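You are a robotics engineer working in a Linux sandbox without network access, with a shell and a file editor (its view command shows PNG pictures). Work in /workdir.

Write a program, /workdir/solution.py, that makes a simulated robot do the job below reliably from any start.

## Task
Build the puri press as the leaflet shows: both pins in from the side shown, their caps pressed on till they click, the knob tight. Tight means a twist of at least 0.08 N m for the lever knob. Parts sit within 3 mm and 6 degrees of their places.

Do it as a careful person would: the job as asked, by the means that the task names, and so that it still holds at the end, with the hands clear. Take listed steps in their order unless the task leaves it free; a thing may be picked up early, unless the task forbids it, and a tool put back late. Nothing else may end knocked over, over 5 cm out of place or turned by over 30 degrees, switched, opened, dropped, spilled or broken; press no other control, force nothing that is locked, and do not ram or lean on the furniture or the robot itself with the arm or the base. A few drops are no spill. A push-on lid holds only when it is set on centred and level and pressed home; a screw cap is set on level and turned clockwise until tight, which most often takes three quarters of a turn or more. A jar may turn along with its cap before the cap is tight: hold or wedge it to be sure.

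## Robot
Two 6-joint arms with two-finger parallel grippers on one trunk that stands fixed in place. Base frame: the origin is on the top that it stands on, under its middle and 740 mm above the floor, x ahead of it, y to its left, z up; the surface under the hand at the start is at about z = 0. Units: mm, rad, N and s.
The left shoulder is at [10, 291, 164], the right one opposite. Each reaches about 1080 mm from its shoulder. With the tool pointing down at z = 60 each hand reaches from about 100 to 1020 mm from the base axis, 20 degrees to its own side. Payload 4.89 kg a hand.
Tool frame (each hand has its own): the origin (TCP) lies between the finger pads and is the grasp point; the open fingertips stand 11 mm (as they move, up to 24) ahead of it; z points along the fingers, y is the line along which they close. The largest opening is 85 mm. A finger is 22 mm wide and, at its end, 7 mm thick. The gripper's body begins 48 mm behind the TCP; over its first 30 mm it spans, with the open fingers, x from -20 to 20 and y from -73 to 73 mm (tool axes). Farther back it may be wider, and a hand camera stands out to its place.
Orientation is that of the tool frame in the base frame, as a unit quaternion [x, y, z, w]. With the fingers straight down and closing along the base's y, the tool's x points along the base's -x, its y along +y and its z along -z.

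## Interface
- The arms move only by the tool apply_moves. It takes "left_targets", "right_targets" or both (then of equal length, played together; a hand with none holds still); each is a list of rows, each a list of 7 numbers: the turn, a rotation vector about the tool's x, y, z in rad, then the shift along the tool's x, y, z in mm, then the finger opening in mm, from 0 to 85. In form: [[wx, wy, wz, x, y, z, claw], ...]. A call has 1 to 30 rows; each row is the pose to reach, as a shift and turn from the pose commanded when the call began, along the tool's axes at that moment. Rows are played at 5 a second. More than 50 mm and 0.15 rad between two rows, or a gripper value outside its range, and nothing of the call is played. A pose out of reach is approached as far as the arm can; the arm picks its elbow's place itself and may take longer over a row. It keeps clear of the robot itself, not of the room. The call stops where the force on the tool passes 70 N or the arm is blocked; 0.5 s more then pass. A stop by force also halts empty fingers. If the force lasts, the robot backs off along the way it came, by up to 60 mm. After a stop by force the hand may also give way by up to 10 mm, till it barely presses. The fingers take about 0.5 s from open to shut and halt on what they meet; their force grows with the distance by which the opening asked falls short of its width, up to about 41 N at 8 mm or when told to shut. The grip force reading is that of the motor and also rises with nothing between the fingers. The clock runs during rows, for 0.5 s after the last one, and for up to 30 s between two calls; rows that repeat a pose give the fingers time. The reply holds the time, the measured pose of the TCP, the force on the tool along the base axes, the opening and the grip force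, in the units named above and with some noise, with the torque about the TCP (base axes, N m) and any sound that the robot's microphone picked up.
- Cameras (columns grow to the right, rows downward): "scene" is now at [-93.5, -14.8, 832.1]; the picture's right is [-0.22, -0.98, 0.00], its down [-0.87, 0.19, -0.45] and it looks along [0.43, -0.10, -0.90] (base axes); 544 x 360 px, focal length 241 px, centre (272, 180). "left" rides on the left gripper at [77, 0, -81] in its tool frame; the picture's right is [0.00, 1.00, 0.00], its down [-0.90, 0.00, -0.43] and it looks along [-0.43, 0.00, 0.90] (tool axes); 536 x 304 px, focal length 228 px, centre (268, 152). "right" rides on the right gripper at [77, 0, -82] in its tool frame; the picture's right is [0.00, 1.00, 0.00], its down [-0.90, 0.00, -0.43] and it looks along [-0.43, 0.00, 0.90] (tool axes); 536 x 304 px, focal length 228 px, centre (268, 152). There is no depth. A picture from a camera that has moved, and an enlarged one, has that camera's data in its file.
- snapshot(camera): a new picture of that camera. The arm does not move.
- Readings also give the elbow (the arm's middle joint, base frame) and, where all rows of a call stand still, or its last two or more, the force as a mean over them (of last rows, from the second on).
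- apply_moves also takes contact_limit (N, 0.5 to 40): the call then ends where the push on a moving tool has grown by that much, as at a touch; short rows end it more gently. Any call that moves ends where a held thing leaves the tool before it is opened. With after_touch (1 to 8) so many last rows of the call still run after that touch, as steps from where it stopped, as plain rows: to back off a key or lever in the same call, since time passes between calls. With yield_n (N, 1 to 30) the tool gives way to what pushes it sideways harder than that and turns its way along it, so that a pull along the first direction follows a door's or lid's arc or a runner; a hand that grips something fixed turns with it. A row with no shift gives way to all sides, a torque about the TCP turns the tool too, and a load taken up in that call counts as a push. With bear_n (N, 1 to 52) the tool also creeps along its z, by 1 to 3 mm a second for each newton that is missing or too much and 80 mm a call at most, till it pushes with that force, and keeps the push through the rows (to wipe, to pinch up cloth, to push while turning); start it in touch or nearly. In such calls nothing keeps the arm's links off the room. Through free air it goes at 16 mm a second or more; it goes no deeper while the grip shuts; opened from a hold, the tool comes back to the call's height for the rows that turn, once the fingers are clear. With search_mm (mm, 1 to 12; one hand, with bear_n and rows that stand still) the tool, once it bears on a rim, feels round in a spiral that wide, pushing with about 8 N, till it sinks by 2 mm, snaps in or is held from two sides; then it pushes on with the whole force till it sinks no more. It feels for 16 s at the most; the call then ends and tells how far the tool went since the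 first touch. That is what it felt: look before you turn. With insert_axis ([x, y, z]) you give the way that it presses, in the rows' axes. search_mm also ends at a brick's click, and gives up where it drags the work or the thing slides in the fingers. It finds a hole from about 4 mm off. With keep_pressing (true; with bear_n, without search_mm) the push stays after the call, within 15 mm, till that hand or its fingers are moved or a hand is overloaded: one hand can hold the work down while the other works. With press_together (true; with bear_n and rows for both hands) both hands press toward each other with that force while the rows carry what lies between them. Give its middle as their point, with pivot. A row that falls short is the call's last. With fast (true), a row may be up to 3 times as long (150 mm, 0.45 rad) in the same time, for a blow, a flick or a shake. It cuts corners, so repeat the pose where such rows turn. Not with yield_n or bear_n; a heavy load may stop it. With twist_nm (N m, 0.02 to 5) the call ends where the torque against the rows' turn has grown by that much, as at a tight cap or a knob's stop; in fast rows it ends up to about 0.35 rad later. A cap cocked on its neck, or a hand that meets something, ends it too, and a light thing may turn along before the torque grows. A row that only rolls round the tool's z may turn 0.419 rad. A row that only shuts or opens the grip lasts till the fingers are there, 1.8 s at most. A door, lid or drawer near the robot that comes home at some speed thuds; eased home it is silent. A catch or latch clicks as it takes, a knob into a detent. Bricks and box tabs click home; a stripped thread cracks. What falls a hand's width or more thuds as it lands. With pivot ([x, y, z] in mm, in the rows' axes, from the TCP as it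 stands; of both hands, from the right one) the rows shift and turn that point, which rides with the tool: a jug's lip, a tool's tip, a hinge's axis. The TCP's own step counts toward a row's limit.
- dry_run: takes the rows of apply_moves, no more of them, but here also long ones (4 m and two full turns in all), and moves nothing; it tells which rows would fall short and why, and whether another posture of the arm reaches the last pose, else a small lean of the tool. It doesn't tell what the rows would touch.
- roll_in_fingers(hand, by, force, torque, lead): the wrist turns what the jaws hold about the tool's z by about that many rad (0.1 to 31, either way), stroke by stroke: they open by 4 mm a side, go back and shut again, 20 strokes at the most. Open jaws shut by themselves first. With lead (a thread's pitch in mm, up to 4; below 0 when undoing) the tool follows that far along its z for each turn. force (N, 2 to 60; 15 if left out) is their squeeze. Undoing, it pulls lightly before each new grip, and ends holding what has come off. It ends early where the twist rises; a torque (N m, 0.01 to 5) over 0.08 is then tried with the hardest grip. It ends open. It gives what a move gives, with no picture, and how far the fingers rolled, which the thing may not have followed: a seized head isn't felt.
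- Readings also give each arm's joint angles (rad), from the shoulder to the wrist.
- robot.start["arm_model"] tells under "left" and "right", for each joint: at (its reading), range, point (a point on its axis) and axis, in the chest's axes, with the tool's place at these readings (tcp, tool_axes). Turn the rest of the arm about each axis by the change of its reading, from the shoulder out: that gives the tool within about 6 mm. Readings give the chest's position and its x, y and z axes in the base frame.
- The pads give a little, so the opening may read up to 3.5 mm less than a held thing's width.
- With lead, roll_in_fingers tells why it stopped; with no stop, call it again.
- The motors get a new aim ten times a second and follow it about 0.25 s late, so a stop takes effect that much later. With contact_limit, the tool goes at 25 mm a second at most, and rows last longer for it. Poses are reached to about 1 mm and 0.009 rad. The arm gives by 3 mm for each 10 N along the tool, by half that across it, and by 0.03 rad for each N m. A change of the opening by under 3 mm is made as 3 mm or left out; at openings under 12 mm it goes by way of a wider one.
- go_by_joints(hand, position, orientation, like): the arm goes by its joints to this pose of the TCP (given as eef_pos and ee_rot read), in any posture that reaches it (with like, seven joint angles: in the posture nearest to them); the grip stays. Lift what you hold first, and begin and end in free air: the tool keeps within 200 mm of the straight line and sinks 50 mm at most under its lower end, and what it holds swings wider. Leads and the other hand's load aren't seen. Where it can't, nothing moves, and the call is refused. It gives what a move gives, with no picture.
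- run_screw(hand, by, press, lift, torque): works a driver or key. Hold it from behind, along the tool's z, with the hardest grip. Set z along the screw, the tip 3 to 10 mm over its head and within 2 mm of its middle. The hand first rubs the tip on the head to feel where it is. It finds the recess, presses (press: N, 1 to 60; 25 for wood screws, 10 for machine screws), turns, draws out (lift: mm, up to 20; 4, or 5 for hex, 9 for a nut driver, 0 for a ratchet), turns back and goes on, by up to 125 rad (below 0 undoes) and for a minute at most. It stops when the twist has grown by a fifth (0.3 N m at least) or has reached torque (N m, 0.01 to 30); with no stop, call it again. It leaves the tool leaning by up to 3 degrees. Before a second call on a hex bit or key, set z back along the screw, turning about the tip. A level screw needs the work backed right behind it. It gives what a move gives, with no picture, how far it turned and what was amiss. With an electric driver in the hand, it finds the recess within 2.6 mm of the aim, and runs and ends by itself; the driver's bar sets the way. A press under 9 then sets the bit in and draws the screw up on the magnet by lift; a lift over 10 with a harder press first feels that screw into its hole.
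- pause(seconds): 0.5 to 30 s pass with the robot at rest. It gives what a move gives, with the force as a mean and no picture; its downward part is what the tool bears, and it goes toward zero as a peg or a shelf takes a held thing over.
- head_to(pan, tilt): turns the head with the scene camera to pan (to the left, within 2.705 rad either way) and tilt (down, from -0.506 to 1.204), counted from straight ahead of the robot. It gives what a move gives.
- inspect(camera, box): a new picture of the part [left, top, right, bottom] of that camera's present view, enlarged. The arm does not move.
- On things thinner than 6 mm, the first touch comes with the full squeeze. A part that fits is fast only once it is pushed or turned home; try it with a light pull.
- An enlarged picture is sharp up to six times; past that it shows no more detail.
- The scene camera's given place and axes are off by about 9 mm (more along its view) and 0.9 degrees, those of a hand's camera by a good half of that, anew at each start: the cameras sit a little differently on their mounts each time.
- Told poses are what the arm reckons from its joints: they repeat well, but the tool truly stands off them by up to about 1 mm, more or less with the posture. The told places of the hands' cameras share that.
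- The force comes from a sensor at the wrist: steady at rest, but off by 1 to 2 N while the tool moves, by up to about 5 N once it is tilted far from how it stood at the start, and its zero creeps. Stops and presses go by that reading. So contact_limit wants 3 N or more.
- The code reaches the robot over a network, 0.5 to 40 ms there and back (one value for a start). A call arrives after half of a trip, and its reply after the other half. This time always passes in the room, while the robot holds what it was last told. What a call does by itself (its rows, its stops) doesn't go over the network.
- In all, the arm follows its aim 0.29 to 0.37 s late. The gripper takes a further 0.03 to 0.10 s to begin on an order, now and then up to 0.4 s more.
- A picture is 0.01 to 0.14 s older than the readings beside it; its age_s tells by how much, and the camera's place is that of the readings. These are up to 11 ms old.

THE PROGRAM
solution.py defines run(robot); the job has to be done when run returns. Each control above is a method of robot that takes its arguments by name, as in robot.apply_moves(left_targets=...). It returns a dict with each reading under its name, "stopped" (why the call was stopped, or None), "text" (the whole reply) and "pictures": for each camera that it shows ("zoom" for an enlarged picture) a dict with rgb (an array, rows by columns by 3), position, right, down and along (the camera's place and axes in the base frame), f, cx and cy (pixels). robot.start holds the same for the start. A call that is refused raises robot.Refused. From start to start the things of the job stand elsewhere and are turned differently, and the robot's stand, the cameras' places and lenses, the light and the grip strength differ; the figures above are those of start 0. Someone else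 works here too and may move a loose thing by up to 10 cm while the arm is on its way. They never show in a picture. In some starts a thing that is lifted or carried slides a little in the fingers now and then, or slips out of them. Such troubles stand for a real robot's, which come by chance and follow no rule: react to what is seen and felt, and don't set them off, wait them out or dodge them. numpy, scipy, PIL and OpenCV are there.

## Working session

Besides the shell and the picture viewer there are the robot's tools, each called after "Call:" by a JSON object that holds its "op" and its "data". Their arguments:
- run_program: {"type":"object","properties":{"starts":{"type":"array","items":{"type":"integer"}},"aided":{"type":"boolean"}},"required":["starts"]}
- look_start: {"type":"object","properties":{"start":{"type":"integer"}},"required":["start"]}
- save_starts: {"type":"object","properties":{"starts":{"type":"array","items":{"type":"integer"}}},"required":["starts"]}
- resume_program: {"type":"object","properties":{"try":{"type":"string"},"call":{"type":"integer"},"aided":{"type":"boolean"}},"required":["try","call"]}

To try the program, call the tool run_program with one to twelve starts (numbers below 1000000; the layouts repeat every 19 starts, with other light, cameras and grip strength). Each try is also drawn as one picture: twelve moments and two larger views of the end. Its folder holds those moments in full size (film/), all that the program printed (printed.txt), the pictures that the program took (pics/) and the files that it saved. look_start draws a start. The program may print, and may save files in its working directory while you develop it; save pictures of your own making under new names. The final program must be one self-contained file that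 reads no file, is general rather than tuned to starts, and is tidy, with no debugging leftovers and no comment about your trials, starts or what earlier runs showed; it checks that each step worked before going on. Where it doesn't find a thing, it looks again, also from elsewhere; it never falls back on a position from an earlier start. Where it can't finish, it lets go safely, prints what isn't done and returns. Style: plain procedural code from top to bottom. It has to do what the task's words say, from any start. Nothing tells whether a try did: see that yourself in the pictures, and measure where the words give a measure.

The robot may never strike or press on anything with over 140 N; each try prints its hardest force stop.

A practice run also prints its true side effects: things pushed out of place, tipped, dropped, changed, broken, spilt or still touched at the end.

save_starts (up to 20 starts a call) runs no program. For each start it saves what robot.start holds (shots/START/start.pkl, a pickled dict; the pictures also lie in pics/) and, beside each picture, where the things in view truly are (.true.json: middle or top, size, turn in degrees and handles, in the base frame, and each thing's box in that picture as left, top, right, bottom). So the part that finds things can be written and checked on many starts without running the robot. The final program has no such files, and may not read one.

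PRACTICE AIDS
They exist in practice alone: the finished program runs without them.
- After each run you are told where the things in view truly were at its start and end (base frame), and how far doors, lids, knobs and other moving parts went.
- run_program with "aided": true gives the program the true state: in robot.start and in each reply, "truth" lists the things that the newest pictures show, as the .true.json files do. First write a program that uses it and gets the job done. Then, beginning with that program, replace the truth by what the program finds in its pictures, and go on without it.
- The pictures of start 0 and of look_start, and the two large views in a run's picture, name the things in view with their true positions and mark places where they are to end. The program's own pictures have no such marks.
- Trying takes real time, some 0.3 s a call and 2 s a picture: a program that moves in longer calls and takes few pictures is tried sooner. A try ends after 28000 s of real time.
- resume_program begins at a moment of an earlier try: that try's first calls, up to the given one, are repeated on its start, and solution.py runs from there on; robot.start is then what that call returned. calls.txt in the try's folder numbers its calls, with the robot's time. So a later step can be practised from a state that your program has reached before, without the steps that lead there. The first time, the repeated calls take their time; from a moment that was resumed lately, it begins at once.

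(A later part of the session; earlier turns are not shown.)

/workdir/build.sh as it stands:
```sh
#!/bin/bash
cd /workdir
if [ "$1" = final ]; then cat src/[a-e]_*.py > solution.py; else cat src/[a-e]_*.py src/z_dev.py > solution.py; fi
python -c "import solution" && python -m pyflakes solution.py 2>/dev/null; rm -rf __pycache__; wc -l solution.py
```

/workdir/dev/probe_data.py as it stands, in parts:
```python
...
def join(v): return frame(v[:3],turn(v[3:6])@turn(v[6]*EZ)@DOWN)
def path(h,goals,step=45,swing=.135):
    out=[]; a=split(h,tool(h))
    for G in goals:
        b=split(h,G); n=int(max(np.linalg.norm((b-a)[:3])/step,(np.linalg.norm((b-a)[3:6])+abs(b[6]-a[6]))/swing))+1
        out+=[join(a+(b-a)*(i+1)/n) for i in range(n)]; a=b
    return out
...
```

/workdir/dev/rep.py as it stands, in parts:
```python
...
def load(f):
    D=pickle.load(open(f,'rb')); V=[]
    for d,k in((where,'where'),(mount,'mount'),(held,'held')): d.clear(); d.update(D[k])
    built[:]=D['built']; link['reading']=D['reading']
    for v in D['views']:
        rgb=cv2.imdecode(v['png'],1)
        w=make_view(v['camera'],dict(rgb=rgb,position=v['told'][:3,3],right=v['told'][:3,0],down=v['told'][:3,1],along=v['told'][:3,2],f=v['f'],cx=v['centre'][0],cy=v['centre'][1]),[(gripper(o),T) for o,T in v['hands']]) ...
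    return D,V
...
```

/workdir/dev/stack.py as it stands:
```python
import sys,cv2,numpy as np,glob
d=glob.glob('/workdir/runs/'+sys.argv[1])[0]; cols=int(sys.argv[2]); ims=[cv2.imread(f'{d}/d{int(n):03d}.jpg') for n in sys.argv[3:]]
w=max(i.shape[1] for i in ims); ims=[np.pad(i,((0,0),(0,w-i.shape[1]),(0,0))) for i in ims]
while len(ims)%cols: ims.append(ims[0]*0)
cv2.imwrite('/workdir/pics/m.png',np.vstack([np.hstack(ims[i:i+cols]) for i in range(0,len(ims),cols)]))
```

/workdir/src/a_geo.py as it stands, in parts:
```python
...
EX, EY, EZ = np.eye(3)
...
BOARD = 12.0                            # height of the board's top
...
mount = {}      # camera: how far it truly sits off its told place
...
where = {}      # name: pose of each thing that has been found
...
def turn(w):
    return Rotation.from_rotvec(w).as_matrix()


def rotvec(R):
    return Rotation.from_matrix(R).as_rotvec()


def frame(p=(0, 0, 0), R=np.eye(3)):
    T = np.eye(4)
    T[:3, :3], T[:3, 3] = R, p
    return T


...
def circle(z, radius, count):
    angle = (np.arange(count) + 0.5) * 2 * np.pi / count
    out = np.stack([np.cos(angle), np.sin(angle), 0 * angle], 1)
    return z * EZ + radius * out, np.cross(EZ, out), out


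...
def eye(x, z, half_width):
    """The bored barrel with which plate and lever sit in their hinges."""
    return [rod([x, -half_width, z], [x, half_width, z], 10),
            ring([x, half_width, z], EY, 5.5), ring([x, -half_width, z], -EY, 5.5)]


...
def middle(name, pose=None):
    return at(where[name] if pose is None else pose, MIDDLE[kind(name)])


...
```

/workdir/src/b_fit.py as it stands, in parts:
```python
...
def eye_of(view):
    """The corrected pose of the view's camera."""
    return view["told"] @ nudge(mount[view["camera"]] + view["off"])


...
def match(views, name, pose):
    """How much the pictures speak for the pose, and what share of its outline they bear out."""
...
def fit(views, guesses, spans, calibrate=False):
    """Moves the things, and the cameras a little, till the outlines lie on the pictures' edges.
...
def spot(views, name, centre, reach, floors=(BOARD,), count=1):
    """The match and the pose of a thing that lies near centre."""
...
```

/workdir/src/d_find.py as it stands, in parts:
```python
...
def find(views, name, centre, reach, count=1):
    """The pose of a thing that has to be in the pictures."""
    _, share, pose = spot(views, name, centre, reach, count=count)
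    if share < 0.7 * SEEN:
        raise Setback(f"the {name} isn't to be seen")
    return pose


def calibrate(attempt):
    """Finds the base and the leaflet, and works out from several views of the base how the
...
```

View /workdir/pics/m.png

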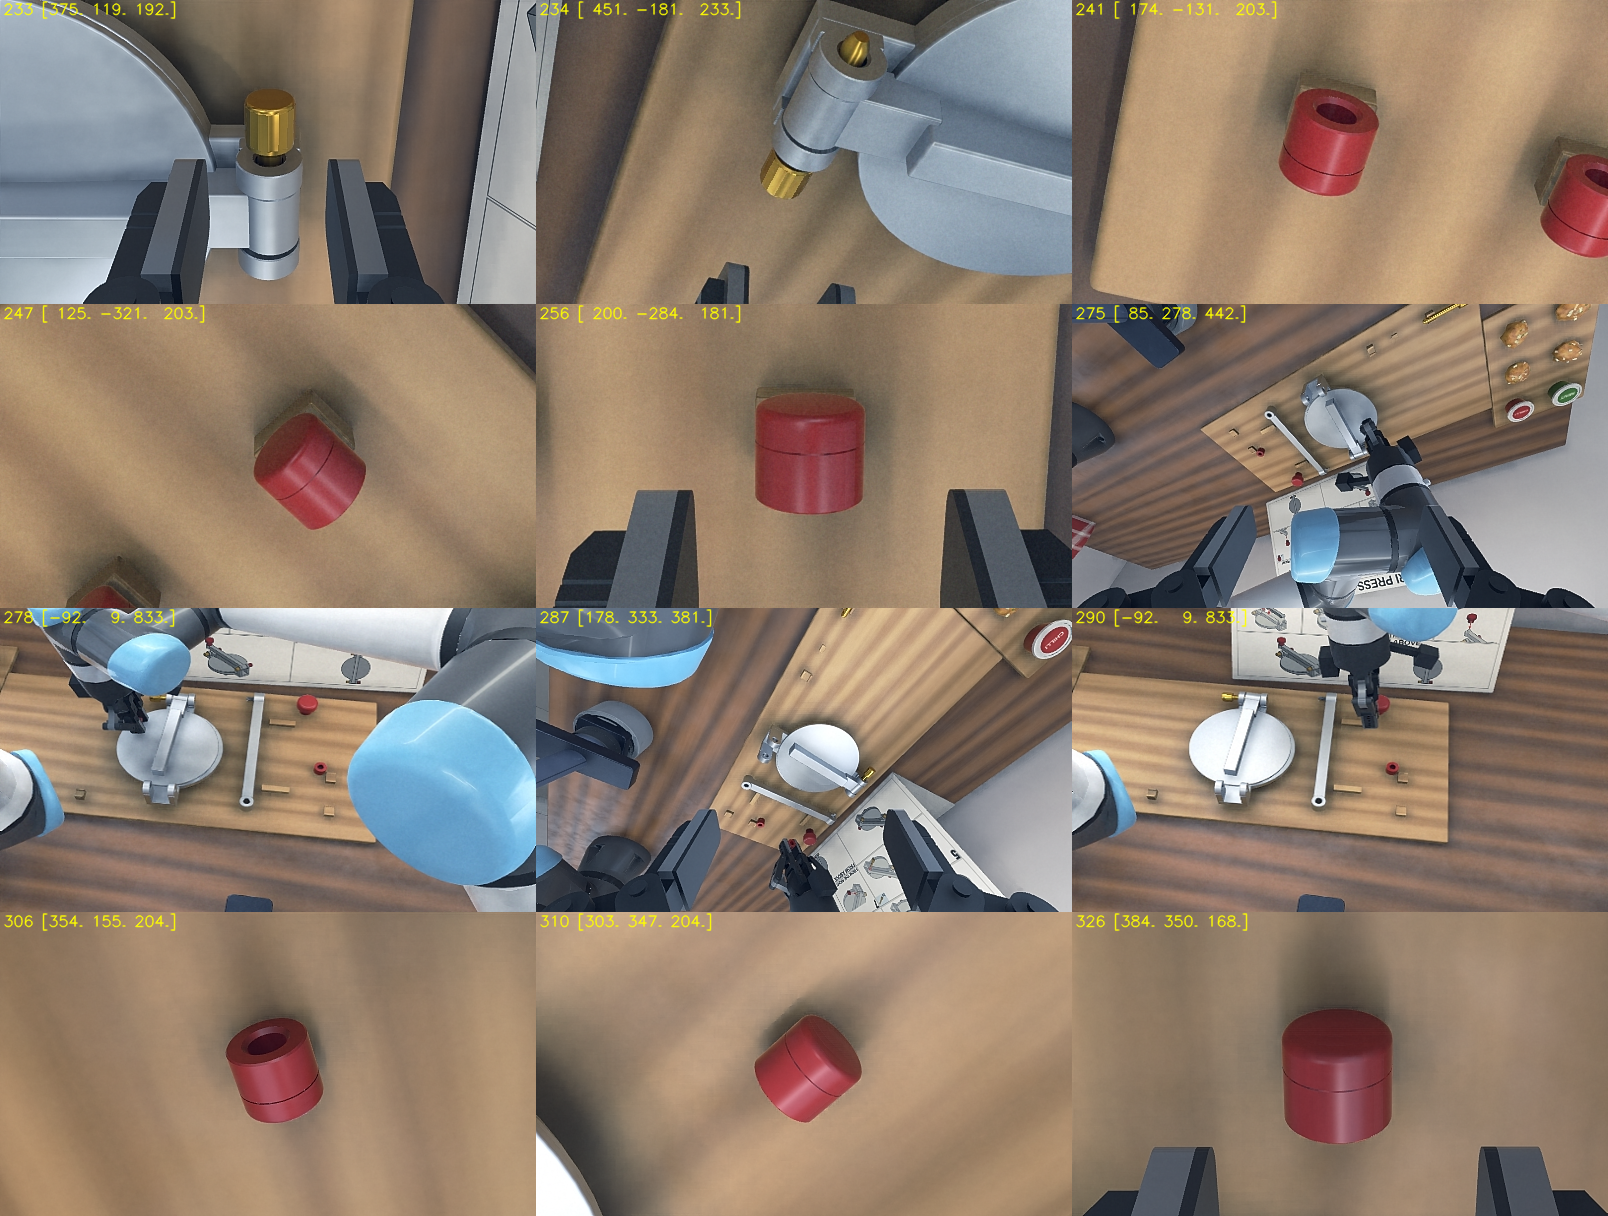

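```bash
cd /workdir && cp solution.py dev/final_v1.py && mkdir -p dev/src_v1 && cp src/*.py dev/src_v1/ && ./build.sh && cat dev/lg.sh && cat dev/sub.py && nproc
```

```text
1643 solution.py
#!/bin/bash
# lg.sh run pattern-to-drop
grep -v -e '<lookout' -e 'the force on the tool' /workdir/runs/$1/log.txt | sed -e 's/  */ /g' -e 's/\[ /[/g' | cut -c1-${2:-200}
def sub(f,a,b):
    f='/workdir/src/'+{'A':'a_geo','B':'b_fit','C':'c_move','D':'d_find','E':'e_job','Z':'z_dev'}[f]+'.py'
    s=open(f).read(); assert s.count(a)==1,(f,s.count(a),a); open(f,'w').write(s.replace(a,b))
def func(f,name,new):
    """replace a whole top-level function"""
    import re
    f='/workdir/src/'+{'A':'a_geo','B':'b_fit','C':'c_move','D':'d_find','E':'e_job','Z':'z_dev'}[f]+'.py'
    s=open(f).read(); i=s.index(f'\ndef {name}(')+1; m=re.compile(r'\n\n\n(?=\S)').search(s,i); j=m.start() if m else len(s.rstrip('\n'))
    open(f,'w').write(s[:i]+new.strip('\n')+s[j:])
2
```

Call:
{"op": "run_program", "data": {"starts": [310008,310006,310007], "aided": true}}

```text
start 310008: the program ran to its end; ended at 1455 s after 904 calls; force stops 0; side effects: none; picture: runs/044_start310008/film.png
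truly, at the start (base frame, mm): press plate middle [330.0, 231.0, 25.0], turned 16.0 degrees; press lever middle [293.0, -155.0, 33.0], turned -90.0 degrees; hinge pin middle [187.0, 243.0, 26.0], turned -85.0 degrees; hinge pin middle [187.0, 139.0, 26.0], turned -85.0 degrees; lever knob middle [386.0, -202.0, 28.0], turned 78.0 degrees; pin cap middle [199.0, -233.0, 28.0], turned 0.0 degrees; pin cap middle [259.0, -233.0, 28.0], turned 0.0 degrees; puri press leaflet middle [557.0, -13.0, 133.0], turned -87.0 degrees; press base middle [282.0, 0.0, 45.0], turned -90.0 degrees; red chutney pot middle [478.0, 471.0, 26.0], turned -90.0 degrees; small bamboo board middle [290.0, 0.0, 13.0], turned -90.0 degrees; egg pakoda middle [394.0, 471.0, 25.0], turned -60.0 degrees
truly, at the end (base frame, mm): press plate middle [295.0, -2.0, 45.0], turned -90.0 degrees; press lever middle [291.0, -1.0, 71.0], turned -90.0 degrees; hinge pin middle [188.0, 0.0, 65.0], turned 0.0 degrees; hinge pin middle [374.0, 1.0, 42.0], turned -1.0 degrees; lever knob middle [392.0, -1.0, 90.0], turned 97.0 degrees; pin cap middle [188.0, -33.0, 65.0], turned -171.0 degrees; pin cap middle [374.0, -32.0, 42.0], turned 0.0 degrees; green chutney pot middle [478.0, 549.0, 26.0], turned -90.0 degrees; red chutney pot middle [478.0, 471.0, 26.0], turned -90.0 degrees; egg pakoda middle [394.0, 549.0, 25.0], turned -130.0 degrees; egg pakoda middle [394.0, 471.0, 25.0], turned -60.0 degrees; platter middle [400.0, 510.0, 6.0], turned -90.0 degrees
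Setback: the views of the base don't agree.
Setback: the views of the base don't agree.
Setback: the views of the base don't agree.
Setback: the plate doesn't sit right.
Setback: the plate doesn't sit right.
Setback: the near pin doesn't sit right.
Setback: the plate sat askew.
The press is built.

start 310006: the program ran to its end; ended at 905 s after 587 calls; force stops 0; side effects: none; picture: runs/044_start310006/film.png
truly, at the start (base frame, mm): press plate middle [269.0, 245.0, 25.0], turned -90.0 degrees; press lever middle [200.0, -143.0, 25.0], turned -87.0 degrees; hinge pin middle [137.0, 189.0, 26.0], turned -85.0 degrees; lever knob middle [347.0, -211.0, 28.0], turned -108.0 degrees; pin cap middle [149.0, -183.0, 28.0], turned 0.0 degrees; pin cap middle [209.0, -183.0, 28.0], turned 0.0 degrees; puri press leaflet middle [510.0, 134.0, 133.0], turned -90.0 degrees; red chutney pot middle [428.0, 521.0, 26.0], turned -90.0 degrees; egg pakoda middle [344.0, 521.0, 25.0], turned -60.0 degrees; green chutney pot middle [428.0, 599.0, 26.0], turned -90.0 degrees; egg pakoda middle [268.0, 521.0, 25.0], turned 160.0 degrees; platter middle [350.0, 560.0, 6.0], turned -90.0 degrees; egg pakoda middle [344.0, 599.0, 25.0], turned -130.0 degrees
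truly, at the end (base frame, mm): press plate middle [246.0, 48.0, 45.0], turned -89.0 degrees; press lever middle [241.0, 47.0, 71.0], turned -89.0 degrees; hinge pin middle [325.0, 52.0, 42.0], turned -1.0 degrees; hinge pin middle [138.0, 50.0, 66.0], turned 0.0 degrees; lever knob middle [342.0, 48.0, 90.0], turned -70.0 degrees; pin cap middle [138.0, 17.0, 66.0], turned 0.0 degrees; pin cap middle [325.0, 19.0, 42.0], turned -179.0 degrees; green chutney pot middle [428.0, 599.0, 26.0], turned -90.0 degrees; red chutney pot middle [428.0, 521.0, 26.0], turned -90.0 degrees; egg pakoda middle [344.0, 599.0, 25.0], turned -130.0 degrees; egg pakoda middle [344.0, 521.0, 25.0], turned -60.0 degrees; platter middle [350.0, 560.0, 6.0], turned -90.0 degrees
Setback: the fingers didn't get down to the lever.
Setback: the knob isn't where it was.
The press is built.

start 310007: the program ran to its end; ended at 689 s after 443 calls; force stops 0; side effects: none; picture: runs/044_start310007/film.png
truly, at the start (base frame, mm): press plate middle [369.0, 95.0, 25.0], turned -90.0 degrees; press lever middle [292.0, -384.0, 25.0], turned -86.0 degrees; hinge pin middle [237.0, 143.0, 26.0], turned -85.0 degrees; hinge pin middle [237.0, 39.0, 26.0], turned -85.0 degrees; lever knob middle [327.0, -220.0, 28.0], turned 169.0 degrees; puri press leaflet middle [603.0, -168.0, 133.0], turned -87.0 degrees; red chutney pot middle [528.0, 371.0, 26.0], turned -90.0 degrees; egg pakoda middle [444.0, 371.0, 25.0], turned -60.0 degrees; egg pakoda middle [368.0, 371.0, 25.0], turned 160.0 degrees; platter middle [450.0, 410.0, 6.0], turned -90.0 degrees; green chutney pot middle [528.0, 449.0, 26.0], turned -90.0 degrees; press base middle [332.0, -100.0,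 45.0], turned -90.0 degrees; egg pakoda middle [444.0, 449.0, 25.0], turned -130.0 degrees; small bamboo board middle [340.0, -100.0, 13.0], turned -90.0 degrees
truly, at the end (base frame, mm): press plate middle [346.0, -102.0, 45.0], turned -92.0 degrees; press lever middle [292.0, -384.0, 25.0], turned -86.0 degrees; hinge pin middle [236.0, 143.0, 26.0], turned -1.0 degrees; hinge pin middle [425.0, -102.0, 42.0], turned -177.0 degrees; lever knob middle [327.0, -220.0, 28.0], turned 169.0 degrees; pin cap middle [425.0, -135.0, 42.0], turned -3.0 degrees; green chutney pot middle [528.0, 449.0, 26.0], turned -90.0 degrees; egg pakoda middle [444.0, 449.0, 25.0], turned -130.0 degrees; egg pakoda middle [368.0, 449.0, 25.0], turned 90.0 degrees; platter middle [450.0, 410.0, 6.0], turned -90.0 degrees; red chutney pot middle [528.0, 371.0, 26.0], turned -90.0 degrees; egg pakoda middle [444.0, 371.0, 25.0], turned -60.0 degrees; egg pakoda middle [368.0, 371.0, 25.0], turned 160.0 degrees
Setback: the plate slipped out of the fingers.
Setback: no hand can get at the lever.
Setback: no hand can get at the lever.
Setback: no hand can get at the lever.
Setback: no hand can get at the lever.
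Setback: no hand can get at the lever.
Setback: no hand can get at the lever.
Setback: no hand can get at the lever.
Setback: no hand can get at the lever.
Setback: no hand can get at the lever.
Not done: lever, near pin, near cap, knob.
```

```bash
cd /workdir; dev/lg.sh 044_start310008 220 | head -120
```

```text
 5.6 5 calibrate 0
 49.5 61 !! calibrate the views of the base don't agree
 49.5 61 calibrate 1
 98.9 124 !! calibrate the views of the base don't agree
 98.9 124 calibrate 2
 148.6 183 !! calibrate the views of the base don't agree
 148.6 183 calibrate 3
 200.4 245 <calibrate [283. 0.7 31.1] z[-0. -0. 1.] yaw0.0 L[1.61 -3.04 -0.54 0.1 -0.42 0.12] R[-1.59 7.9 -15.32 1.82 -0.05 -0.21] sh [0.85 0.69 0.74 0.7 0.48 0.52 0.48]
 200.4 245 overview (1.5,)
 222.9 337 <take_stock d000
 leaflet [460.5 -17.2 5.2] z[0. 0. 1.] yaw2.7 0.51
 base [283. 0.7 31.1] z[-0. -0. 1.] yaw0.0 0.61
 lever [293.3 -156.8 23.2] z[-0. -0.01 1. ] yaw0.1 0.58
 plate [336.3 218.6 14.1] z[-0. 0. 1.] yaw106.1 0.57
 far pin [188.2 142.7 20. ] z[-0.01 1. 0.01] yaw90.9 0.57
 near pin [188. 247.9 21. ] z[-0.01 1. -0.02] yaw-89.0 0.60
 knob [388.4 -204.6 26.3] z[-0.02 0. 1. ] yaw-3.1 0.74
 far cap [261.1 -235.1 26. ] z[-1. 0.01 -0.01] yaw-0.4 0.72
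 near cap [200.9 -235.6 23.8] z[-0.04 -1. -0.01] yaw88.4 0.57
 222.9 337 build PLATE 0
 261.4 366 <identify plate True [335.1 219.4 18.4] z[-0. -0. 1.] yaw106.3 sh [0.74 0.72] d001
 261.4 367 <plan_pick left [331. 234. 43.] z[0. 0. -1.] x[-0.28 0.96 0. ] rest None dry 71
 266.1 371 <identify plate True [335. 219.4 18.6] z[-0. -0. 1.] yaw106.3 sh [0.75 0.74 0.74] d002
 271.3 375 <feel left short 0.0 F[0.1 -0.3 0.4]
 271.3 375 <settle left [0.31 0.26 0.22] 0.009
 275.1 380 <pick_up opening 18.0 grip 29.9
 275.1 380 line_up plate
 284.4 396 <measure plate rel [-0.28 0.74 42.85] rot [-0.01 -0.06 -0. ] base [283.07 1.33 10.83] -0.01 sh [0.68 0.69 0.69 0.74] off 0.61 mid 0.8 inhand [0.21 -1.39 7.14] 0.065 d003
 288.0 403 <measure plate rel [0.45 -0.39 26.41] rot [0. 0. -0.] base [283.16 1.69 10.72] -0.11 sh [0.5 0.67 0.75 0.72] off 0.47 mid -0.4 inhand [0.54 -1.66 7.76] 0.061 d004
 291.3 407 <settle left [0.35 -0.18 -0.54] 0.012
 295.7 412 <feel left short 3.7 F[0.1 0.1 -4.4]
 295.7 412 <lower left height 0.7 F[0.1 0.1 -4.4]
 298.9 414 check plate
 298.9 417 <measure plate rel [-0.25 -0.12 -3.48] rot [0.01 -0.01 -0. ] base [283.64 0.83 11.46] 0.07 sh [0.64 0.32 0.57 0.45] off 0.60 mid -0.2 d005
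 298.9 417 !! check the plate doesn't sit right
 298.9 417 !! build the plate doesn't sit right
 298.9 417 build PLATE 1
 298.9 417 overview (0.5,)
 325.9 447 <take_stock d006
 leaflet [460.5 -17.2 5.2] z[0. 0. 1.] yaw2.7 0.70
 base [283.5 0.9 31.5] z[-0. 0. 1.] yaw0.1 0.55
 lever [294.3 -156.8 23.1] z[-0.01 -0.06 1. ] yaw0.0 0.54
 plate [507.9 127.5 25.5] z[0.01 -0.01 1. ] yaw-120.6 0.44
 far pin [188. 143.2 20.3] z[0. 1. -0.02] yaw-89.9 0.62
 near pin [187.6 248. 21.8] z[-0.01 1. -0.01] yaw-88.7 0.58
 knob [387.1 -204.6 24.6] z[-0.03 0.01 1. ] yaw-3.1 0.48
 far cap [261. -235.8 25.7] z[-1. -0.02 -0.03] yaw-0.1 0.52
 near cap [201.2 -235.9 23.1] z[-0.02 -1. -0. ] yaw88.1 0.62
 340.4 463 <identify plate False [507.9 127.5 25.5] z[0.01 -0.01 1. ] yaw-120.6 sh [0.08 0.16] d007
 340.4 463 overview (0.0,)
 372.2 502 <identify plate False None sh d008
 386.0 520 <identify plate False None sh d009
 386.0 520 overview (1.0,)
 419.1 561 <identify plate False None sh d010
 433.0 577 <identify plate False None sh d011
 433.0 577 overview (2.2,)
 473.1 621 <identify plate False None sh d012
 489.8 638 <identify plate True [283.6 1.4 38.5] z[-0. -0. 1.] yaw-0.2 sh [0.82 0.85] d013
 489.8 640 <plan_pick left [299. 1. 63.] z[0. 0. -1.] x[1. -0. 0.] rest None dry 136
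 500.1 646 <identify plate True [283.4 1.4 38.7] z[-0. -0. 1.] yaw-0.1 sh [0.8 0.83 0.69] d014
 505.0 650 <feel left short 0.0 F[0.1 0.5 0.6]
 505.0 650 <settle left [-0.17 0.18 0. ] 0.008
 508.6 654 <pick_up opening 18.0 grip 29.9
 508.6 654 line_up plate
 511.9 661 <measure plate rel [-0.24 1.23 47.25] rot [0.01 0.05 -0. ] base [283.39 1.35 12.05] 0.07 sh [0.48 0.28 0.62 0.34] off 0.69 mid 1.2 inhand [-0.1 -0.79 1.35] -0.045 d015
 515.4 667 <measure plate rel [-0.19 -0.56 25.35] rot [-0.01 -0.02 -0. ] base [283.37 1.07 12.32] 0.10 sh [0.39 0.23 0.58 0.18] off 0.50 mid -0.5 inhand [-0.69 -0.68 1.95] -0.020 d016
 517.7 669 <settle left [-0.04 -0.35 0.01] 0.005
 522.4 674 <feel left short 2.1 F[-0.2 0.3 -3.6]
 522.4 674 <lower left height -0.9 F[-0.2 0.3 -3.6]
 528.0 678 check plate
 528.0 681 <measure plate rel [0.05 -0.25 -2.9 ] rot [-0.01 0.02 0.01] base [283.44 1.98 11.47] 0.09 sh [0.61 0.34 0.64 0.32] off 0.13 mid -0.2 d017
 528.0 681 !! check the plate doesn't sit right
 528.0 681 !! build the plate doesn't sit right
 528.0 681 build PLATE 2
 528.0 681 overview (1.0,)
 553.2 706 <take_stock d018
 leaflet [460.5 -17.2 5.2] z[0. 0. 1.] yaw2.7 0.56
 base [283.3 2. 31.5] z[-0. 0. 1.] yaw0.1 0.50
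 lever [293.2 -157.2 23.9] z[-0.01 -0.03 1. ] yaw-0.0 0.53
 far pin [188.1 143.3 22.6] z[0.01 1. -0.05] yaw-90.1 0.73
 near pin [188. 248.2 22.4] z[-0. 1. -0.01] yaw-88.6 0.67
 knob [388.2 -204.6 25.6] z[-0.04 0.02 1. ] yaw-3.1 0.59
 far cap [262.2 -235.7 24.8] z[-1. -0.02 -0.02] yaw-0.9 0.55
 near cap [200.3 -235.5 22.9] z[-0. -1. 0.] yaw-75.3 0.54
 plate [505.8 128.3 29.1] z[0.03 -0.01 1. ] yaw-124.2 0.41
 566.9 721 <identify plate False [505.8 128.3 29.1] z[0.03 -0.01 1. ] yaw-124.2 sh [0.26 0.18] d019
 566.9 721 overview (0.0,)
 598.5 757 <identify plate False None sh d020
 611.9 772 <identify plate False None sh d021
 611.9 772 overview (1.0,)
 644.2 809 <identify plate False None sh d022
 658.1 826 <identify plate False None sh d023
 658.1 826 overview (2.2,)
 697.6 878 <identify plate False None sh d024
 714.0 901 <identify plate True [284.1 2. 38.5] z[-0.01 -0. 1. ] yaw0.3 sh [0.79 0.83] d025
 714.0 906 <plan_pick left [299. 2. 63.] z[0.01 0. -1. ] x[1. 0. 0.01] rest None dry 202
 724.8 915 <identify plate True [284.1 2. 38.9] z[-0. -0. 1.] yaw0.2 sh [0.85 0.72 0.71] d026
 729.7 919 <feel left short 0.0 F[0. 0.4 0.7]
 731.9 922 <settle left [-0.8 -0.22 -0.26] 0.013
 735.3 929 <pick_up opening 18.0 grip 29.6
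 735.3 929 line_up plate
 740.8 942 <measure plate rel [0.9 1.25 49.31] rot [-0. -0.01 -0.01] base [282.82 2.25 10.5 ] 0.27 sh [0.52 0.67 0.69 0.72] off 1.09 mid 1.3 inhand [-0.15 -1.53 0.52] 0.007 d027
 744.0 949 <measure plate rel [-0.23 -0.04 25.75] rot [-0. 0.01 0. ] base [282.96 1.98 10.75] 0.30 sh [0.48 0.66 0.73 0.72] off 0.71 mid -0.0 inhand [-0.3 -1.5 0.96] 0.003 d028
 746.1 952 <settle left [-0.24 0.27 0.23] 0.010
 750.7 958 <feel left short 2.7 F[-0.5 0.5 -1.7]
 750.7 958 <lower left height -0.3 F[-0.5 0.5 -1.7]
 756.6 965 check plate
 756.6 968 <measure plate rel [0.48 -0.4 -0.82] rot [0.01 0.01 -0. ] base [283.55 0.96 11.61] 0.41 sh [0.65 0.55 0.77 0.53] off 0.46 mid -0.5 d029
 756.6 968 build FAR PIN 0
 780.2 995 <identify far pin True [187.4 144.3 25.6] z[-0. 1. -0.] yaw-89.9 sh [0.57 0.75] d030
 780.2 996 <plan_pick left [187. 172. 43.] z[0. -0. -1.] x[-0. 1. -0.] rest None dry 215
 785.2 1000 <identify far pin True [187.5 144.4 25.6] z[-0. 1. -0.] yaw-89.9 sh [0.58 0.77 0.76] d031
 790.0 1005 <feel left short 0.0 F[0.3 0.1 0.4]
 790.0 1005 <settle left [0.45 0.01 -0.18] 0.004
 793.4 1010 <pick_up opening 15.7 grip 30.0
 793.4 1010 line_up far pin
 800.6 1025 <measure far pin rel [2.27 -49.23 4.03] rot [0.02 -0.08 1. ] base [283.07 1.14 10.4 ] 0.82 sh [0.57 0.6 0.53 0.75] off 0.40 inhand [0.18 0.93 1.3 ] 0.079 d032
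 808.0 1037 <measure far pin rel [0.28 0.87 58.17] rot [-0.01 -0.01 1. ] base [282.83 1.17 10.67] 0.43 sh [0.46 0.51 0.68 0.84] off 0.47 inhand [-0.87 1.04 2.43] 0.085 d033
 810.0 1041 <measure far pin rel [-0.13 -0.29 58.74] rot [0. 0. 1.] base [282.86 0.91 10.88] 0.44 sh [0.5 0.52 0.75 0.81] off 0.19 inhand [-1.09 1.08 2.52] 0.084 d034
 810.0 1041 <settle left [-0.09 -0.22 0.27] 0.005
```

```bash
cd /workdir && dev/lg.sh 044_start310007 220 | awk '/LEVER 0/{f=1} f' | head -50;  echo; dev/lg.sh 044_start310006 220 | awk '/LEVER 0/{f=1} /NEAR PIN/{f=0} f' | head -70
```

```text
 343.6 506 build LEVER 0
 360.2 540 <identify lever True [515.1 -70.9 2.3] z[-0.14 -0.01 0.99] yaw93.1 sh [0.68 0.42] d021
 381.8 558 !! plan_pick no hand can get at the lever
 381.8 558 !! build no hand can get at the lever
 381.8 558 build LEVER 1
 381.8 558 overview (0.5,)
 395.4 572 <take_stock d022
 leaflet [509.7 -171.9 1.2] z[0. 0.01 1. ] yaw3.3 0.64
 base [332.9 -100.8 32.9] z[0.01 -0. 1. ] yaw-1.6 0.59
 lever [516. -69.6 2.7] z[-0.22 -0.01 0.98] yaw92.5 0.47
 far pin [426.5 -92.3 42.8] z[0.01 1. -0. ] yaw92.8 0.36
 near pin [237.5 146.1 27.3] z[-0.02 1. -0.01] yaw-88.9 0.57
 knob [328.3 -220. 31.2] z[-0.04 0.02 1. ] yaw21.9 0.81
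 far cap [425.6 -134.1 42.7] z[-0.02 -1. 0.04] yaw86.5 0.61
 near cap [250.6 -331.9 20.5] z[1. -0.03 0. ] yaw4.5 0.58
 plate [333. -101.1 40.8] z[0. -0. 1.] yaw-1.9 0.70
 405.2 598 <identify lever True [514. -76.2 6.1] z[0.12 0. -0.99] yaw93.1 sh [0.79 0.61] d023
 424.8 610 !! plan_pick no hand can get at the lever
 424.8 610 !! build no hand can get at the lever
 424.8 610 build LEVER 2
 424.8 610 overview (1.0,)
 437.0 624 <take_stock d024
 leaflet [509.7 -171.9 1.2] z[0. 0.01 1. ] yaw3.3 0.53
 base [332.9 -100.8 32.9] z[0.01 -0. 1. ] yaw-1.6 0.61
 lever [514. -74.6 7. ] z[0.15 0.03 -0.99] yaw93.5 0.46
 far pin [426.5 -92.3 42.8] z[0.01 1. -0. ] yaw92.8 0.35
 near pin [237.3 146.6 24.5] z[-0.02 1. -0.04] yaw-88.9 0.61
 knob [328.2 -220.1 31.2] z[-0.04 0.01 1. ] yaw21.9 0.77
 far cap [425.6 -134.1 42.7] z[-0.02 -1. 0.04] yaw86.5 0.66
 near cap [250.1 -331.5 23. ] z[1. -0.03 -0. ] yaw177.3 0.56
 plate [333. -101.1 40.8] z[0. -0. 1.] yaw-1.9 0.71
 446.9 634 <identify lever True [515. -75.2 7. ] z[0.26 0.03 -0.97] yaw93.2 sh [0.71 0.69] d025
 451.5 639 !! plan_pick no hand can get at the lever
 451.5 639 !! build no hand can get at the lever
 451.5 639 build LEVER 3
 451.5 639 overview (0.0,)
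 464.1 666 <take_stock d026
 leaflet [509.7 -171.9 1.2] z[0. 0.01 1. ] yaw3.3 0.58
 base [332.9 -100.8 32.9] z[0.01 -0. 1. ] yaw-1.6 0.57
 lever [514.6 -76. 7.5] z[0.3 0.07 -0.95] yaw94.2 0.55
 far pin [426.5 -92.3 42.8] z[0.01 1. -0. ] yaw92.8 0.24
 near pin [237.1 147.3 24.4] z[-0.01 1. -0.06] yaw-89.0 0.54
 knob [328.3 -220. 31. ] z[-0.03 0.02 1. ] yaw21.9 0.82
 far cap [425.6 -134.1 42.7] z[-0.02 -1. 0.04] yaw86.5 0.62
 near cap [250.6 -332.7 27.7] z[-1. -0.02 0.06] yaw-178.6 0.50
 plate [333. -101.1 40.8] z[0. -0. 1.] yaw-1.9 0.74
 489.4 699 <identify lever True [515.1 -76.1 7.9] z[0.3 0.03 -0.96] yaw93.1 sh [0.67 0.69] d027
 508.1 712 !! plan_pick no hand can get at the lever
 508.1 712 !! build no hand can get at the lever
 508.1 712 build LEVER 4

 331.1 493 build LEVER 0
 349.5 520 <identify lever True [198.5 -143.6 18.5] z[-0. 0.01 1. ] yaw2.8 sh [0.62 0.58] d021
 349.5 526 <plan_pick right [176. -145. 37.] z[0. -0.01 -1. ] x[-1. -0.05 -0. ] rest None dry 147
 362.8 543 <identify lever True [198.5 -143.5 18.6] z[-0. 0.01 1. ] yaw2.8 sh [0.61 0.59 0.67] d022
 379.6 557 <feel right short 6.3 F[0.1 0.3 1.5]
 381.0 558 !! pick_up the fingers didn't get down to the lever
 381.0 558 !! build the fingers didn't get down to the lever
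 381.0 558 build LEVER 1
 381.0 558 overview (0.5,)
 398.8 577 <take_stock d023
 leaflet [413.7 134.8 2.4] z[-0. 0. 1.] yaw0.0 0.80
 base [231.4 49.1 31.2] z[-0. 0. 1.] yaw-0.4 0.53
 lever [198.5 -143.6 19.2] z[0. -0.01 1. ] yaw2.8 0.70
 plate [231.9 48.6 39.1] z[-0.01 -0. 1. ] yaw-0.4 0.71
 far pin [324.9 60.1 42.4] z[-0.02 1. -0.07] yaw91.4 0.32
 near pin [136.3 192. 24.9] z[0.02 1. 0. ] yaw96.0 0.63
 knob [347.1 -211.3 29.2] z[-0.05 0.02 1. ] yaw9.4 0.87
 far cap [324.6 18. 41.6] z[0.06 -1. -0.05] yaw-4.8 0.51
 near cap [148.7 -183. 28.6] z[-1. 0.06 -0.02] yaw-3.2 0.53
 408.1 603 <identify lever True [198.5 -143.4 18.4] z[-0. 0.01 1. ] yaw2.8 sh [0.57 0.56] d024
 408.1 613 <plan_pick right [200. -143. 37.] z[0. -0.01 -1. ] x[-1. -0.05 -0. ] rest None dry 161
 429.1 630 <identify lever True [198.5 -143.4 18.6] z[-0. 0.01 1. ] yaw2.8 sh [0.58 0.55 0.77] d025
 445.1 640 <feel right short 0.0 F[-0.1 0.5 1.3]
 447.1 641 <settle right [0.85 0.57 -0.37] 0.007
 450.4 645 <pick_up opening 16.0 grip 28.8
 450.4 645 line_up lever
 457.0 656 <measure lever rel [-0.5 -0.67 49.89] rot [-0.01 -0. 0.01] base [231.88 49.3 11.48] -0.53 sh [0.63 0.45 0.8 0.55] off 0.37 mid 0.7 inhand [0.64 -0.16 -1.25] -0.002 d026
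 460.0 660 <measure lever rel [0.74 0.99 25.82] rot [-0.01 -0. -0. ] base [232.17 49.19 12.09] -0.79 sh [0.66 0.37 0.84 0.45] off 0.16 mid 0.9 inhand [0.49 0.15 -1.66] 0.001 d027
 462.9 663 <settle right [-0.06 0. 0.3 ] 0.009
 467.5 668 <feel right short 2.7 F[0.3 0.4 -1. ]
 467.5 668 <lower right height -0.3 F[0.3 0.4 -1. ]
 470.6 671 check lever
 470.6 673 <measure lever rel [0.35 1.06 0.62] rot [-0.01 0.01 -0.01] base [231.81 49.99 11.56] -0.64 sh [0.55 0.53 0.78 0.67] off 0.51 mid 0.2 d028
```

```bash
cd /workdir && cat > solution.py <<'E'
import cv2, numpy as np
def run(robot):
    s = robot.start
    print({k: v for k, v in s.items() if k.startswith(('right_e','right_c','right_o','right_g','right_t','left_eef','stopped','clock'))})
    print(s.get('text','')[:300])
    a = robot.snapshot(camera='scene')['pictures']['scene']['rgb']
    b = robot.snapshot(camera='right')['pictures']['right']['rgb']
    cv2.imwrite('probe.png', np.hstack([cv2.resize(a,(816,540)), cv2.resize(b,(952,540))])[:,:,::-1])
E
python dev/stack.py 044_start310007 1 21 23
```

```text
(no output)
```

Call:
{"op": "resume_program", "data": {"try": "043_start310008", "call": 232, "aided": true}}

```text
start 310008: the program ran to its end; ended at 334 s after 2 calls; force stops 0; side effects: wj puri board is still touched; wj pin cap is still touched; picture: runs/045_start310008/film.png
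truly, at the start (base frame, mm): press plate middle [330.0, 231.0, 25.0], turned 16.0 degrees; press lever middle [293.0, -155.0, 33.0], turned -90.0 degrees; hinge pin middle [187.0, 243.0, 26.0], turned -85.0 degrees; hinge pin middle [187.0, 139.0, 26.0], turned -85.0 degrees; lever knob middle [386.0, -202.0, 28.0], turned 78.0 degrees; pin cap middle [199.0, -233.0, 28.0], turned 0.0 degrees; pin cap middle [259.0, -233.0, 28.0], turned 0.0 degrees; puri press leaflet middle [557.0, -13.0, 133.0], turned -87.0 degrees; press base middle [282.0, 0.0, 45.0], turned -90.0 degrees; red chutney pot middle [478.0, 471.0, 26.0], turned -90.0 degrees; small bamboo board middle [290.0, 0.0, 13.0], turned -90.0 degrees; egg pakoda middle [394.0, 471.0, 25.0], turned -60.0 degrees
truly, at the end (base frame, mm): press plate middle [295.0, 7.0, 72.0], turned -90.0 degrees; press lever middle [291.0, -148.0, 74.0], turned -90.0 degrees; hinge pin middle [186.0, 248.0, 31.0], turned -31.0 degrees; lever knob middle [384.0, -196.0, 73.0], turned 77.0 degrees; pin cap middle [198.0, -227.0, 78.0], turned -4.0 degrees; pin cap middle [258.0, -226.0, 76.0], turned -46.0 degrees; press base middle [281.0, 7.0, 72.0], turned -90.0 degrees; small bamboo board middle [289.0, 4.0, 40.0], turned -90.0 degrees; green chutney pot middle [478.0, 549.0, 26.0], turned -90.0 degrees; red chutney pot middle [478.0, 471.0, 26.0], turned -90.0 degrees; egg pakoda middle [394.0, 549.0, 25.0], turned -130.0 degrees; egg pakoda middle [394.0, 471.0, 25.0], turned -60.0 degrees; platter middle [400.0, 510.0, 6.0], turned -90.0 degrees; puri press leaflet middle [557.0, -13.0, 133.0], turned -87.0 degrees
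{'stopped': None, 'clock': 334.0, 'left_eef_pos': [480.2, 560.0, 299.5], 'right_eef_pos': [198.3, -228.3, 89.6], 'right_ee_rot': [0.707, -0.699, 0.076, 0.075], 'right_contact_force': [-1.4, -4.3, -15.1], 'right_torque': [-0.09, -0.07, -0.29], 'right_opening': 17.6, 'right_grasp_force': 29.7, 'right_elbow': [-102.0, -511.9, 546.0]}
clock: 334.0
left_eef_pos: [480.2, 560.0, 299.5]
left_ee_rot: [0.001, 1.0, 0.002, -0.002]
left_contact_force: [0.1, -0.6, -0.3]
left_torque: [0.07, 0.02, 0.0]
left_opening: 28.1
left_grasp_force: 0.0
left_joint angles: [-0.627, -0.159, 0.0, 1.836, 1.677, 1.576, -0.628]
left_elbow: [9.9, 375.1, 583.9
```

View /workdir/pics/m.png

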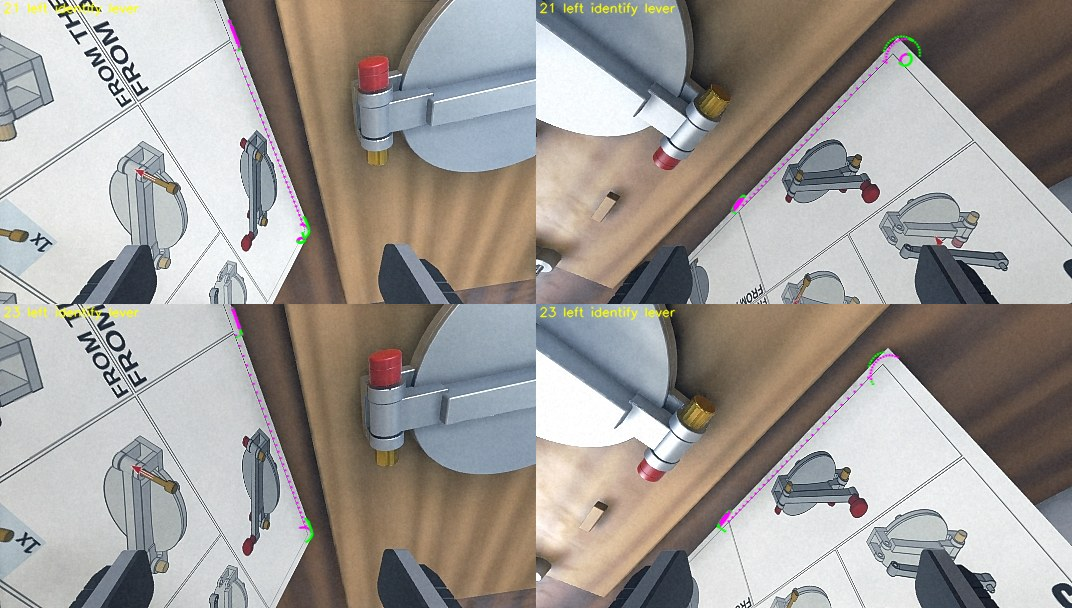

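```bash
cd /workdir && ls dev; cat > dev/cal.py <<'E'
"""offline replay of calibrate() on the pictures of a run"""
import sys,json,glob,cv2,numpy as np,importlib.util,os
np.set_printoptions(precision=2,suppress=True,linewidth=200)
def load_src(d='/workdir/src'):
    g={}
    exec('\n'.join(open(f'{d}/{f}.py').read() for f in ('a_geo','b_fit','c_move','d_find','e_job')),g); return g
def pic(f):
    j=json.load(open(f[:-3]+'json')); j={k:(np.array(v) if isinstance(v,list) else v) for k,v in j.items()}
    j['rgb']=cv2.imread(f)[:,:,::-1].copy(); return j
def groups(run):
    fs=sorted(glob.glob(f'/workdir/runs/{run}/pics/*.png')); fs=[f for f in fs if not os.path.basename(f).startswith('000')]
    idx=[i for i,f in enumerate(fs) if f.endswith('scene.png')]
    return [fs[i:i+8] for i in idx]
def views_of(g,run,fs):
    p0={c:pic(f'/workdir/runs/{run}/pics/000_{c}.png') for c in ('left','right')}
    cams=['scene','scene']+['left']*3+['right']*3
    place=g['frame']([77,0,-81.5],np.array([[0,1,0],[-0.9035,0,-0.4286],[-0.4286,0,0.9035]]).T)
    V=[]
    for c,f in zip(cams,fs):
        p=pic(f); hands=[]
        if c!='scene': hands=[(g['gripper'](85),g['told'](p)@np.linalg.inv(place))]
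        v=g['make_view'](c,p,hands); v['raw']=p['rgb']; V.append(v)
    return V
def draw(g,views,poses,out='/workdir/pics/m.png',cols=3):
    ims=[]
    for view in views:
        im=np.ascontiguousarray(view['raw']).copy()
        for n,T in poses.items():
            P,uv,ac,rim=g['traced'](view,n,T); fr=g['unhidden'](view,n,g['at'](T,P))
            for p,k in zip(uv[fr],rim[fr]): cv2.circle(im,(int(p[0]*16-8),int(p[1]*16-8)),9,(0,255,0) if k else (255,0,255),-1,cv2.LINE_AA,4)
        ims.append(cv2.resize(im,(536,304)))
    while len(ims)%cols: ims.append(ims[0]*0)
    cv2.imwrite(out,np.vstack([np.hstack(ims[i:i+cols]) for i in range(0,len(ims),cols)])[:,:,::-1])
E
cat > dev/t1.py <<'E'
from cal import *
g=load_src(); globals().update(g)
run=sys.argv[1]
for k,fs in enumerate(groups(run)):
    where.clear(); mount.update({c:np.zeros(6) for c in ('scene','left','right')})
    V=views_of(g,run,fs); views=V[1:]
    point=middle('base',find(views[:1],'base',np.array([330,0,20]),(220,330),2+k))
    res=[spot([v],'base',point,(45,45)) for v in views]
    for r in res: print('  ',round(r[1],2),r[2][:3,3],rotvec(r[2][:3,:3]))
    alone=[r[2] for r in res]
    guess=frame([*np.mean(alone,0)[:2,3],BOARD],turn(rotvec(alone[1][:3,:3])*EZ))
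    for view,pose in zip(views,alone):
        off=inv(view['told'])@guess@inv(pose)@eye_of(view); view['off']=np.r_[off[:3,3],100*rotvec(off[:3,:3])]
    where.update(fit(views,{'base':(guess,np.eye(3),[10,10,1,.1,.1,5])},[1.5,1,1,.6,.6,.5],calibrate=True))
    print(k,where['base'][:3,3],mount['left'],mount['right'],np.array([match([v],'base',where['base'])[1] for v in views]))
    print(np.array([v['off'] for v in views]))
    if k==int(sys.argv[2]): draw(g,views[1:],where)
E
cd dev && python t1.py 043_start310008 1
```

```text
b1.py
b2.py
b3.py
b4.py
ba0.py
base0.py
base1.py
cal.pkl
final_v1.py
g1.pkl
g2.pkl
geo.py
lf.py
lg.sh
meas.py
meas2.py
meas3.py
mont.py
off.py
probe_data.py
probe_knob.py
rep.py
resume.py
show.py
src_v1
stack.py
sub.py
t1.py
t2.py
t20.py
t21.py
t22.py
t23.py
t24.py
t25.py
t3.py
t30.py
t31.py
t32.py
t33.py
t34.py
t35.py
t36.py
t4.py
t5.py
t6.py
v33.py
   0.84 [274.25 -10.37  -4.98] [-0.01  0.01 -0.  ]
   0.75 [286.41   0.95  11.7 ] [ 0.01 -0.01  0.  ]
   0.71 [282.12  -0.79  12.81] [ 0.   -0.    0.01]
   0.71 [283.96   4.62  12.09] [ 0. -0.  0.]
   0.55 [286.79   1.03  -2.95] [-0.01 -0.03 -0.  ]
   0.43 [278.78   7.13   0.62] [-0.01  0.02 -0.  ]
   0.39 [288.14  -2.12  -1.42] [-0.   -0.03 -0.  ]
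0 [283.22   0.45  10.34] [ 1.09 -3.34  0.31  0.1  -0.23 -0.18] [  1.75   3.38 -12.37   0.2   -1.93  -1.75] [0.84 0.74 0.71 0.71 0.54 0.41 0.41]
[[ 0.01 -0.06 -0.09  0.01 -0.01 -0.  ]
 [-0.63  0.12  0.17  0.03 -0.07 -0.04]
 [ 0.48  0.58  0.18 -0.11  0.03  0.02]
 [ 0.17 -0.73 -0.35  0.08  0.04  0.02]
 [ 1.58 -0.12 -0.24  0.07  0.06  0.12]
 [-0.63 -0.02  0.51 -0.07  0.01 -0.15]
 [-0.93  0.18 -0.39  0.01 -0.09  0.01]]
   0.83 [275.96 -11.94  -5.42] [-0.01  0.   -0.01]
   0.76 [286.59   1.58  11.61] [ 0.   -0.01  0.  ]
   0.73 [282.64  -0.85  12.95] [ 0.   -0.    0.01]
   0.72 [283.41   4.51  12.05] [ 0. -0.  0.]
   0.5 [285.99   1.73  -0.31] [-0.01 -0.01  0.  ]
   0.42 [277.83   9.06  -1.25] [-0.01  0.02  0.  ]
   0.38 [288.    -2.39  -1.67] [ 0.   -0.02 -0.01]
1 [283.21   0.71  10.7 ] [ 1.22 -3.05 -0.02  0.13 -0.28  0.02] [  1.26   3.84 -13.75   0.32  -1.56  -1.5 ] [0.83 0.74 0.73 0.71 0.52 0.46 0.44]
[[ 0.02 -0.03 -0.09  0.01 -0.01 -0.  ]
 [-0.62 -0.01 -0.1   0.07 -0.02 -0.01]
 [ 0.32  0.41  0.29 -0.11 -0.02  0.01]
 [ 0.31 -0.42 -0.18  0.04  0.04 -0.  ]
 [ 1.2  -0.2   1.07  0.02  0.06  0.05]
 [-0.52  0.61 -0.7  -0.06 -0.02 -0.03]
 [-0.67 -0.38 -0.51  0.05 -0.05 -0.03]]
```

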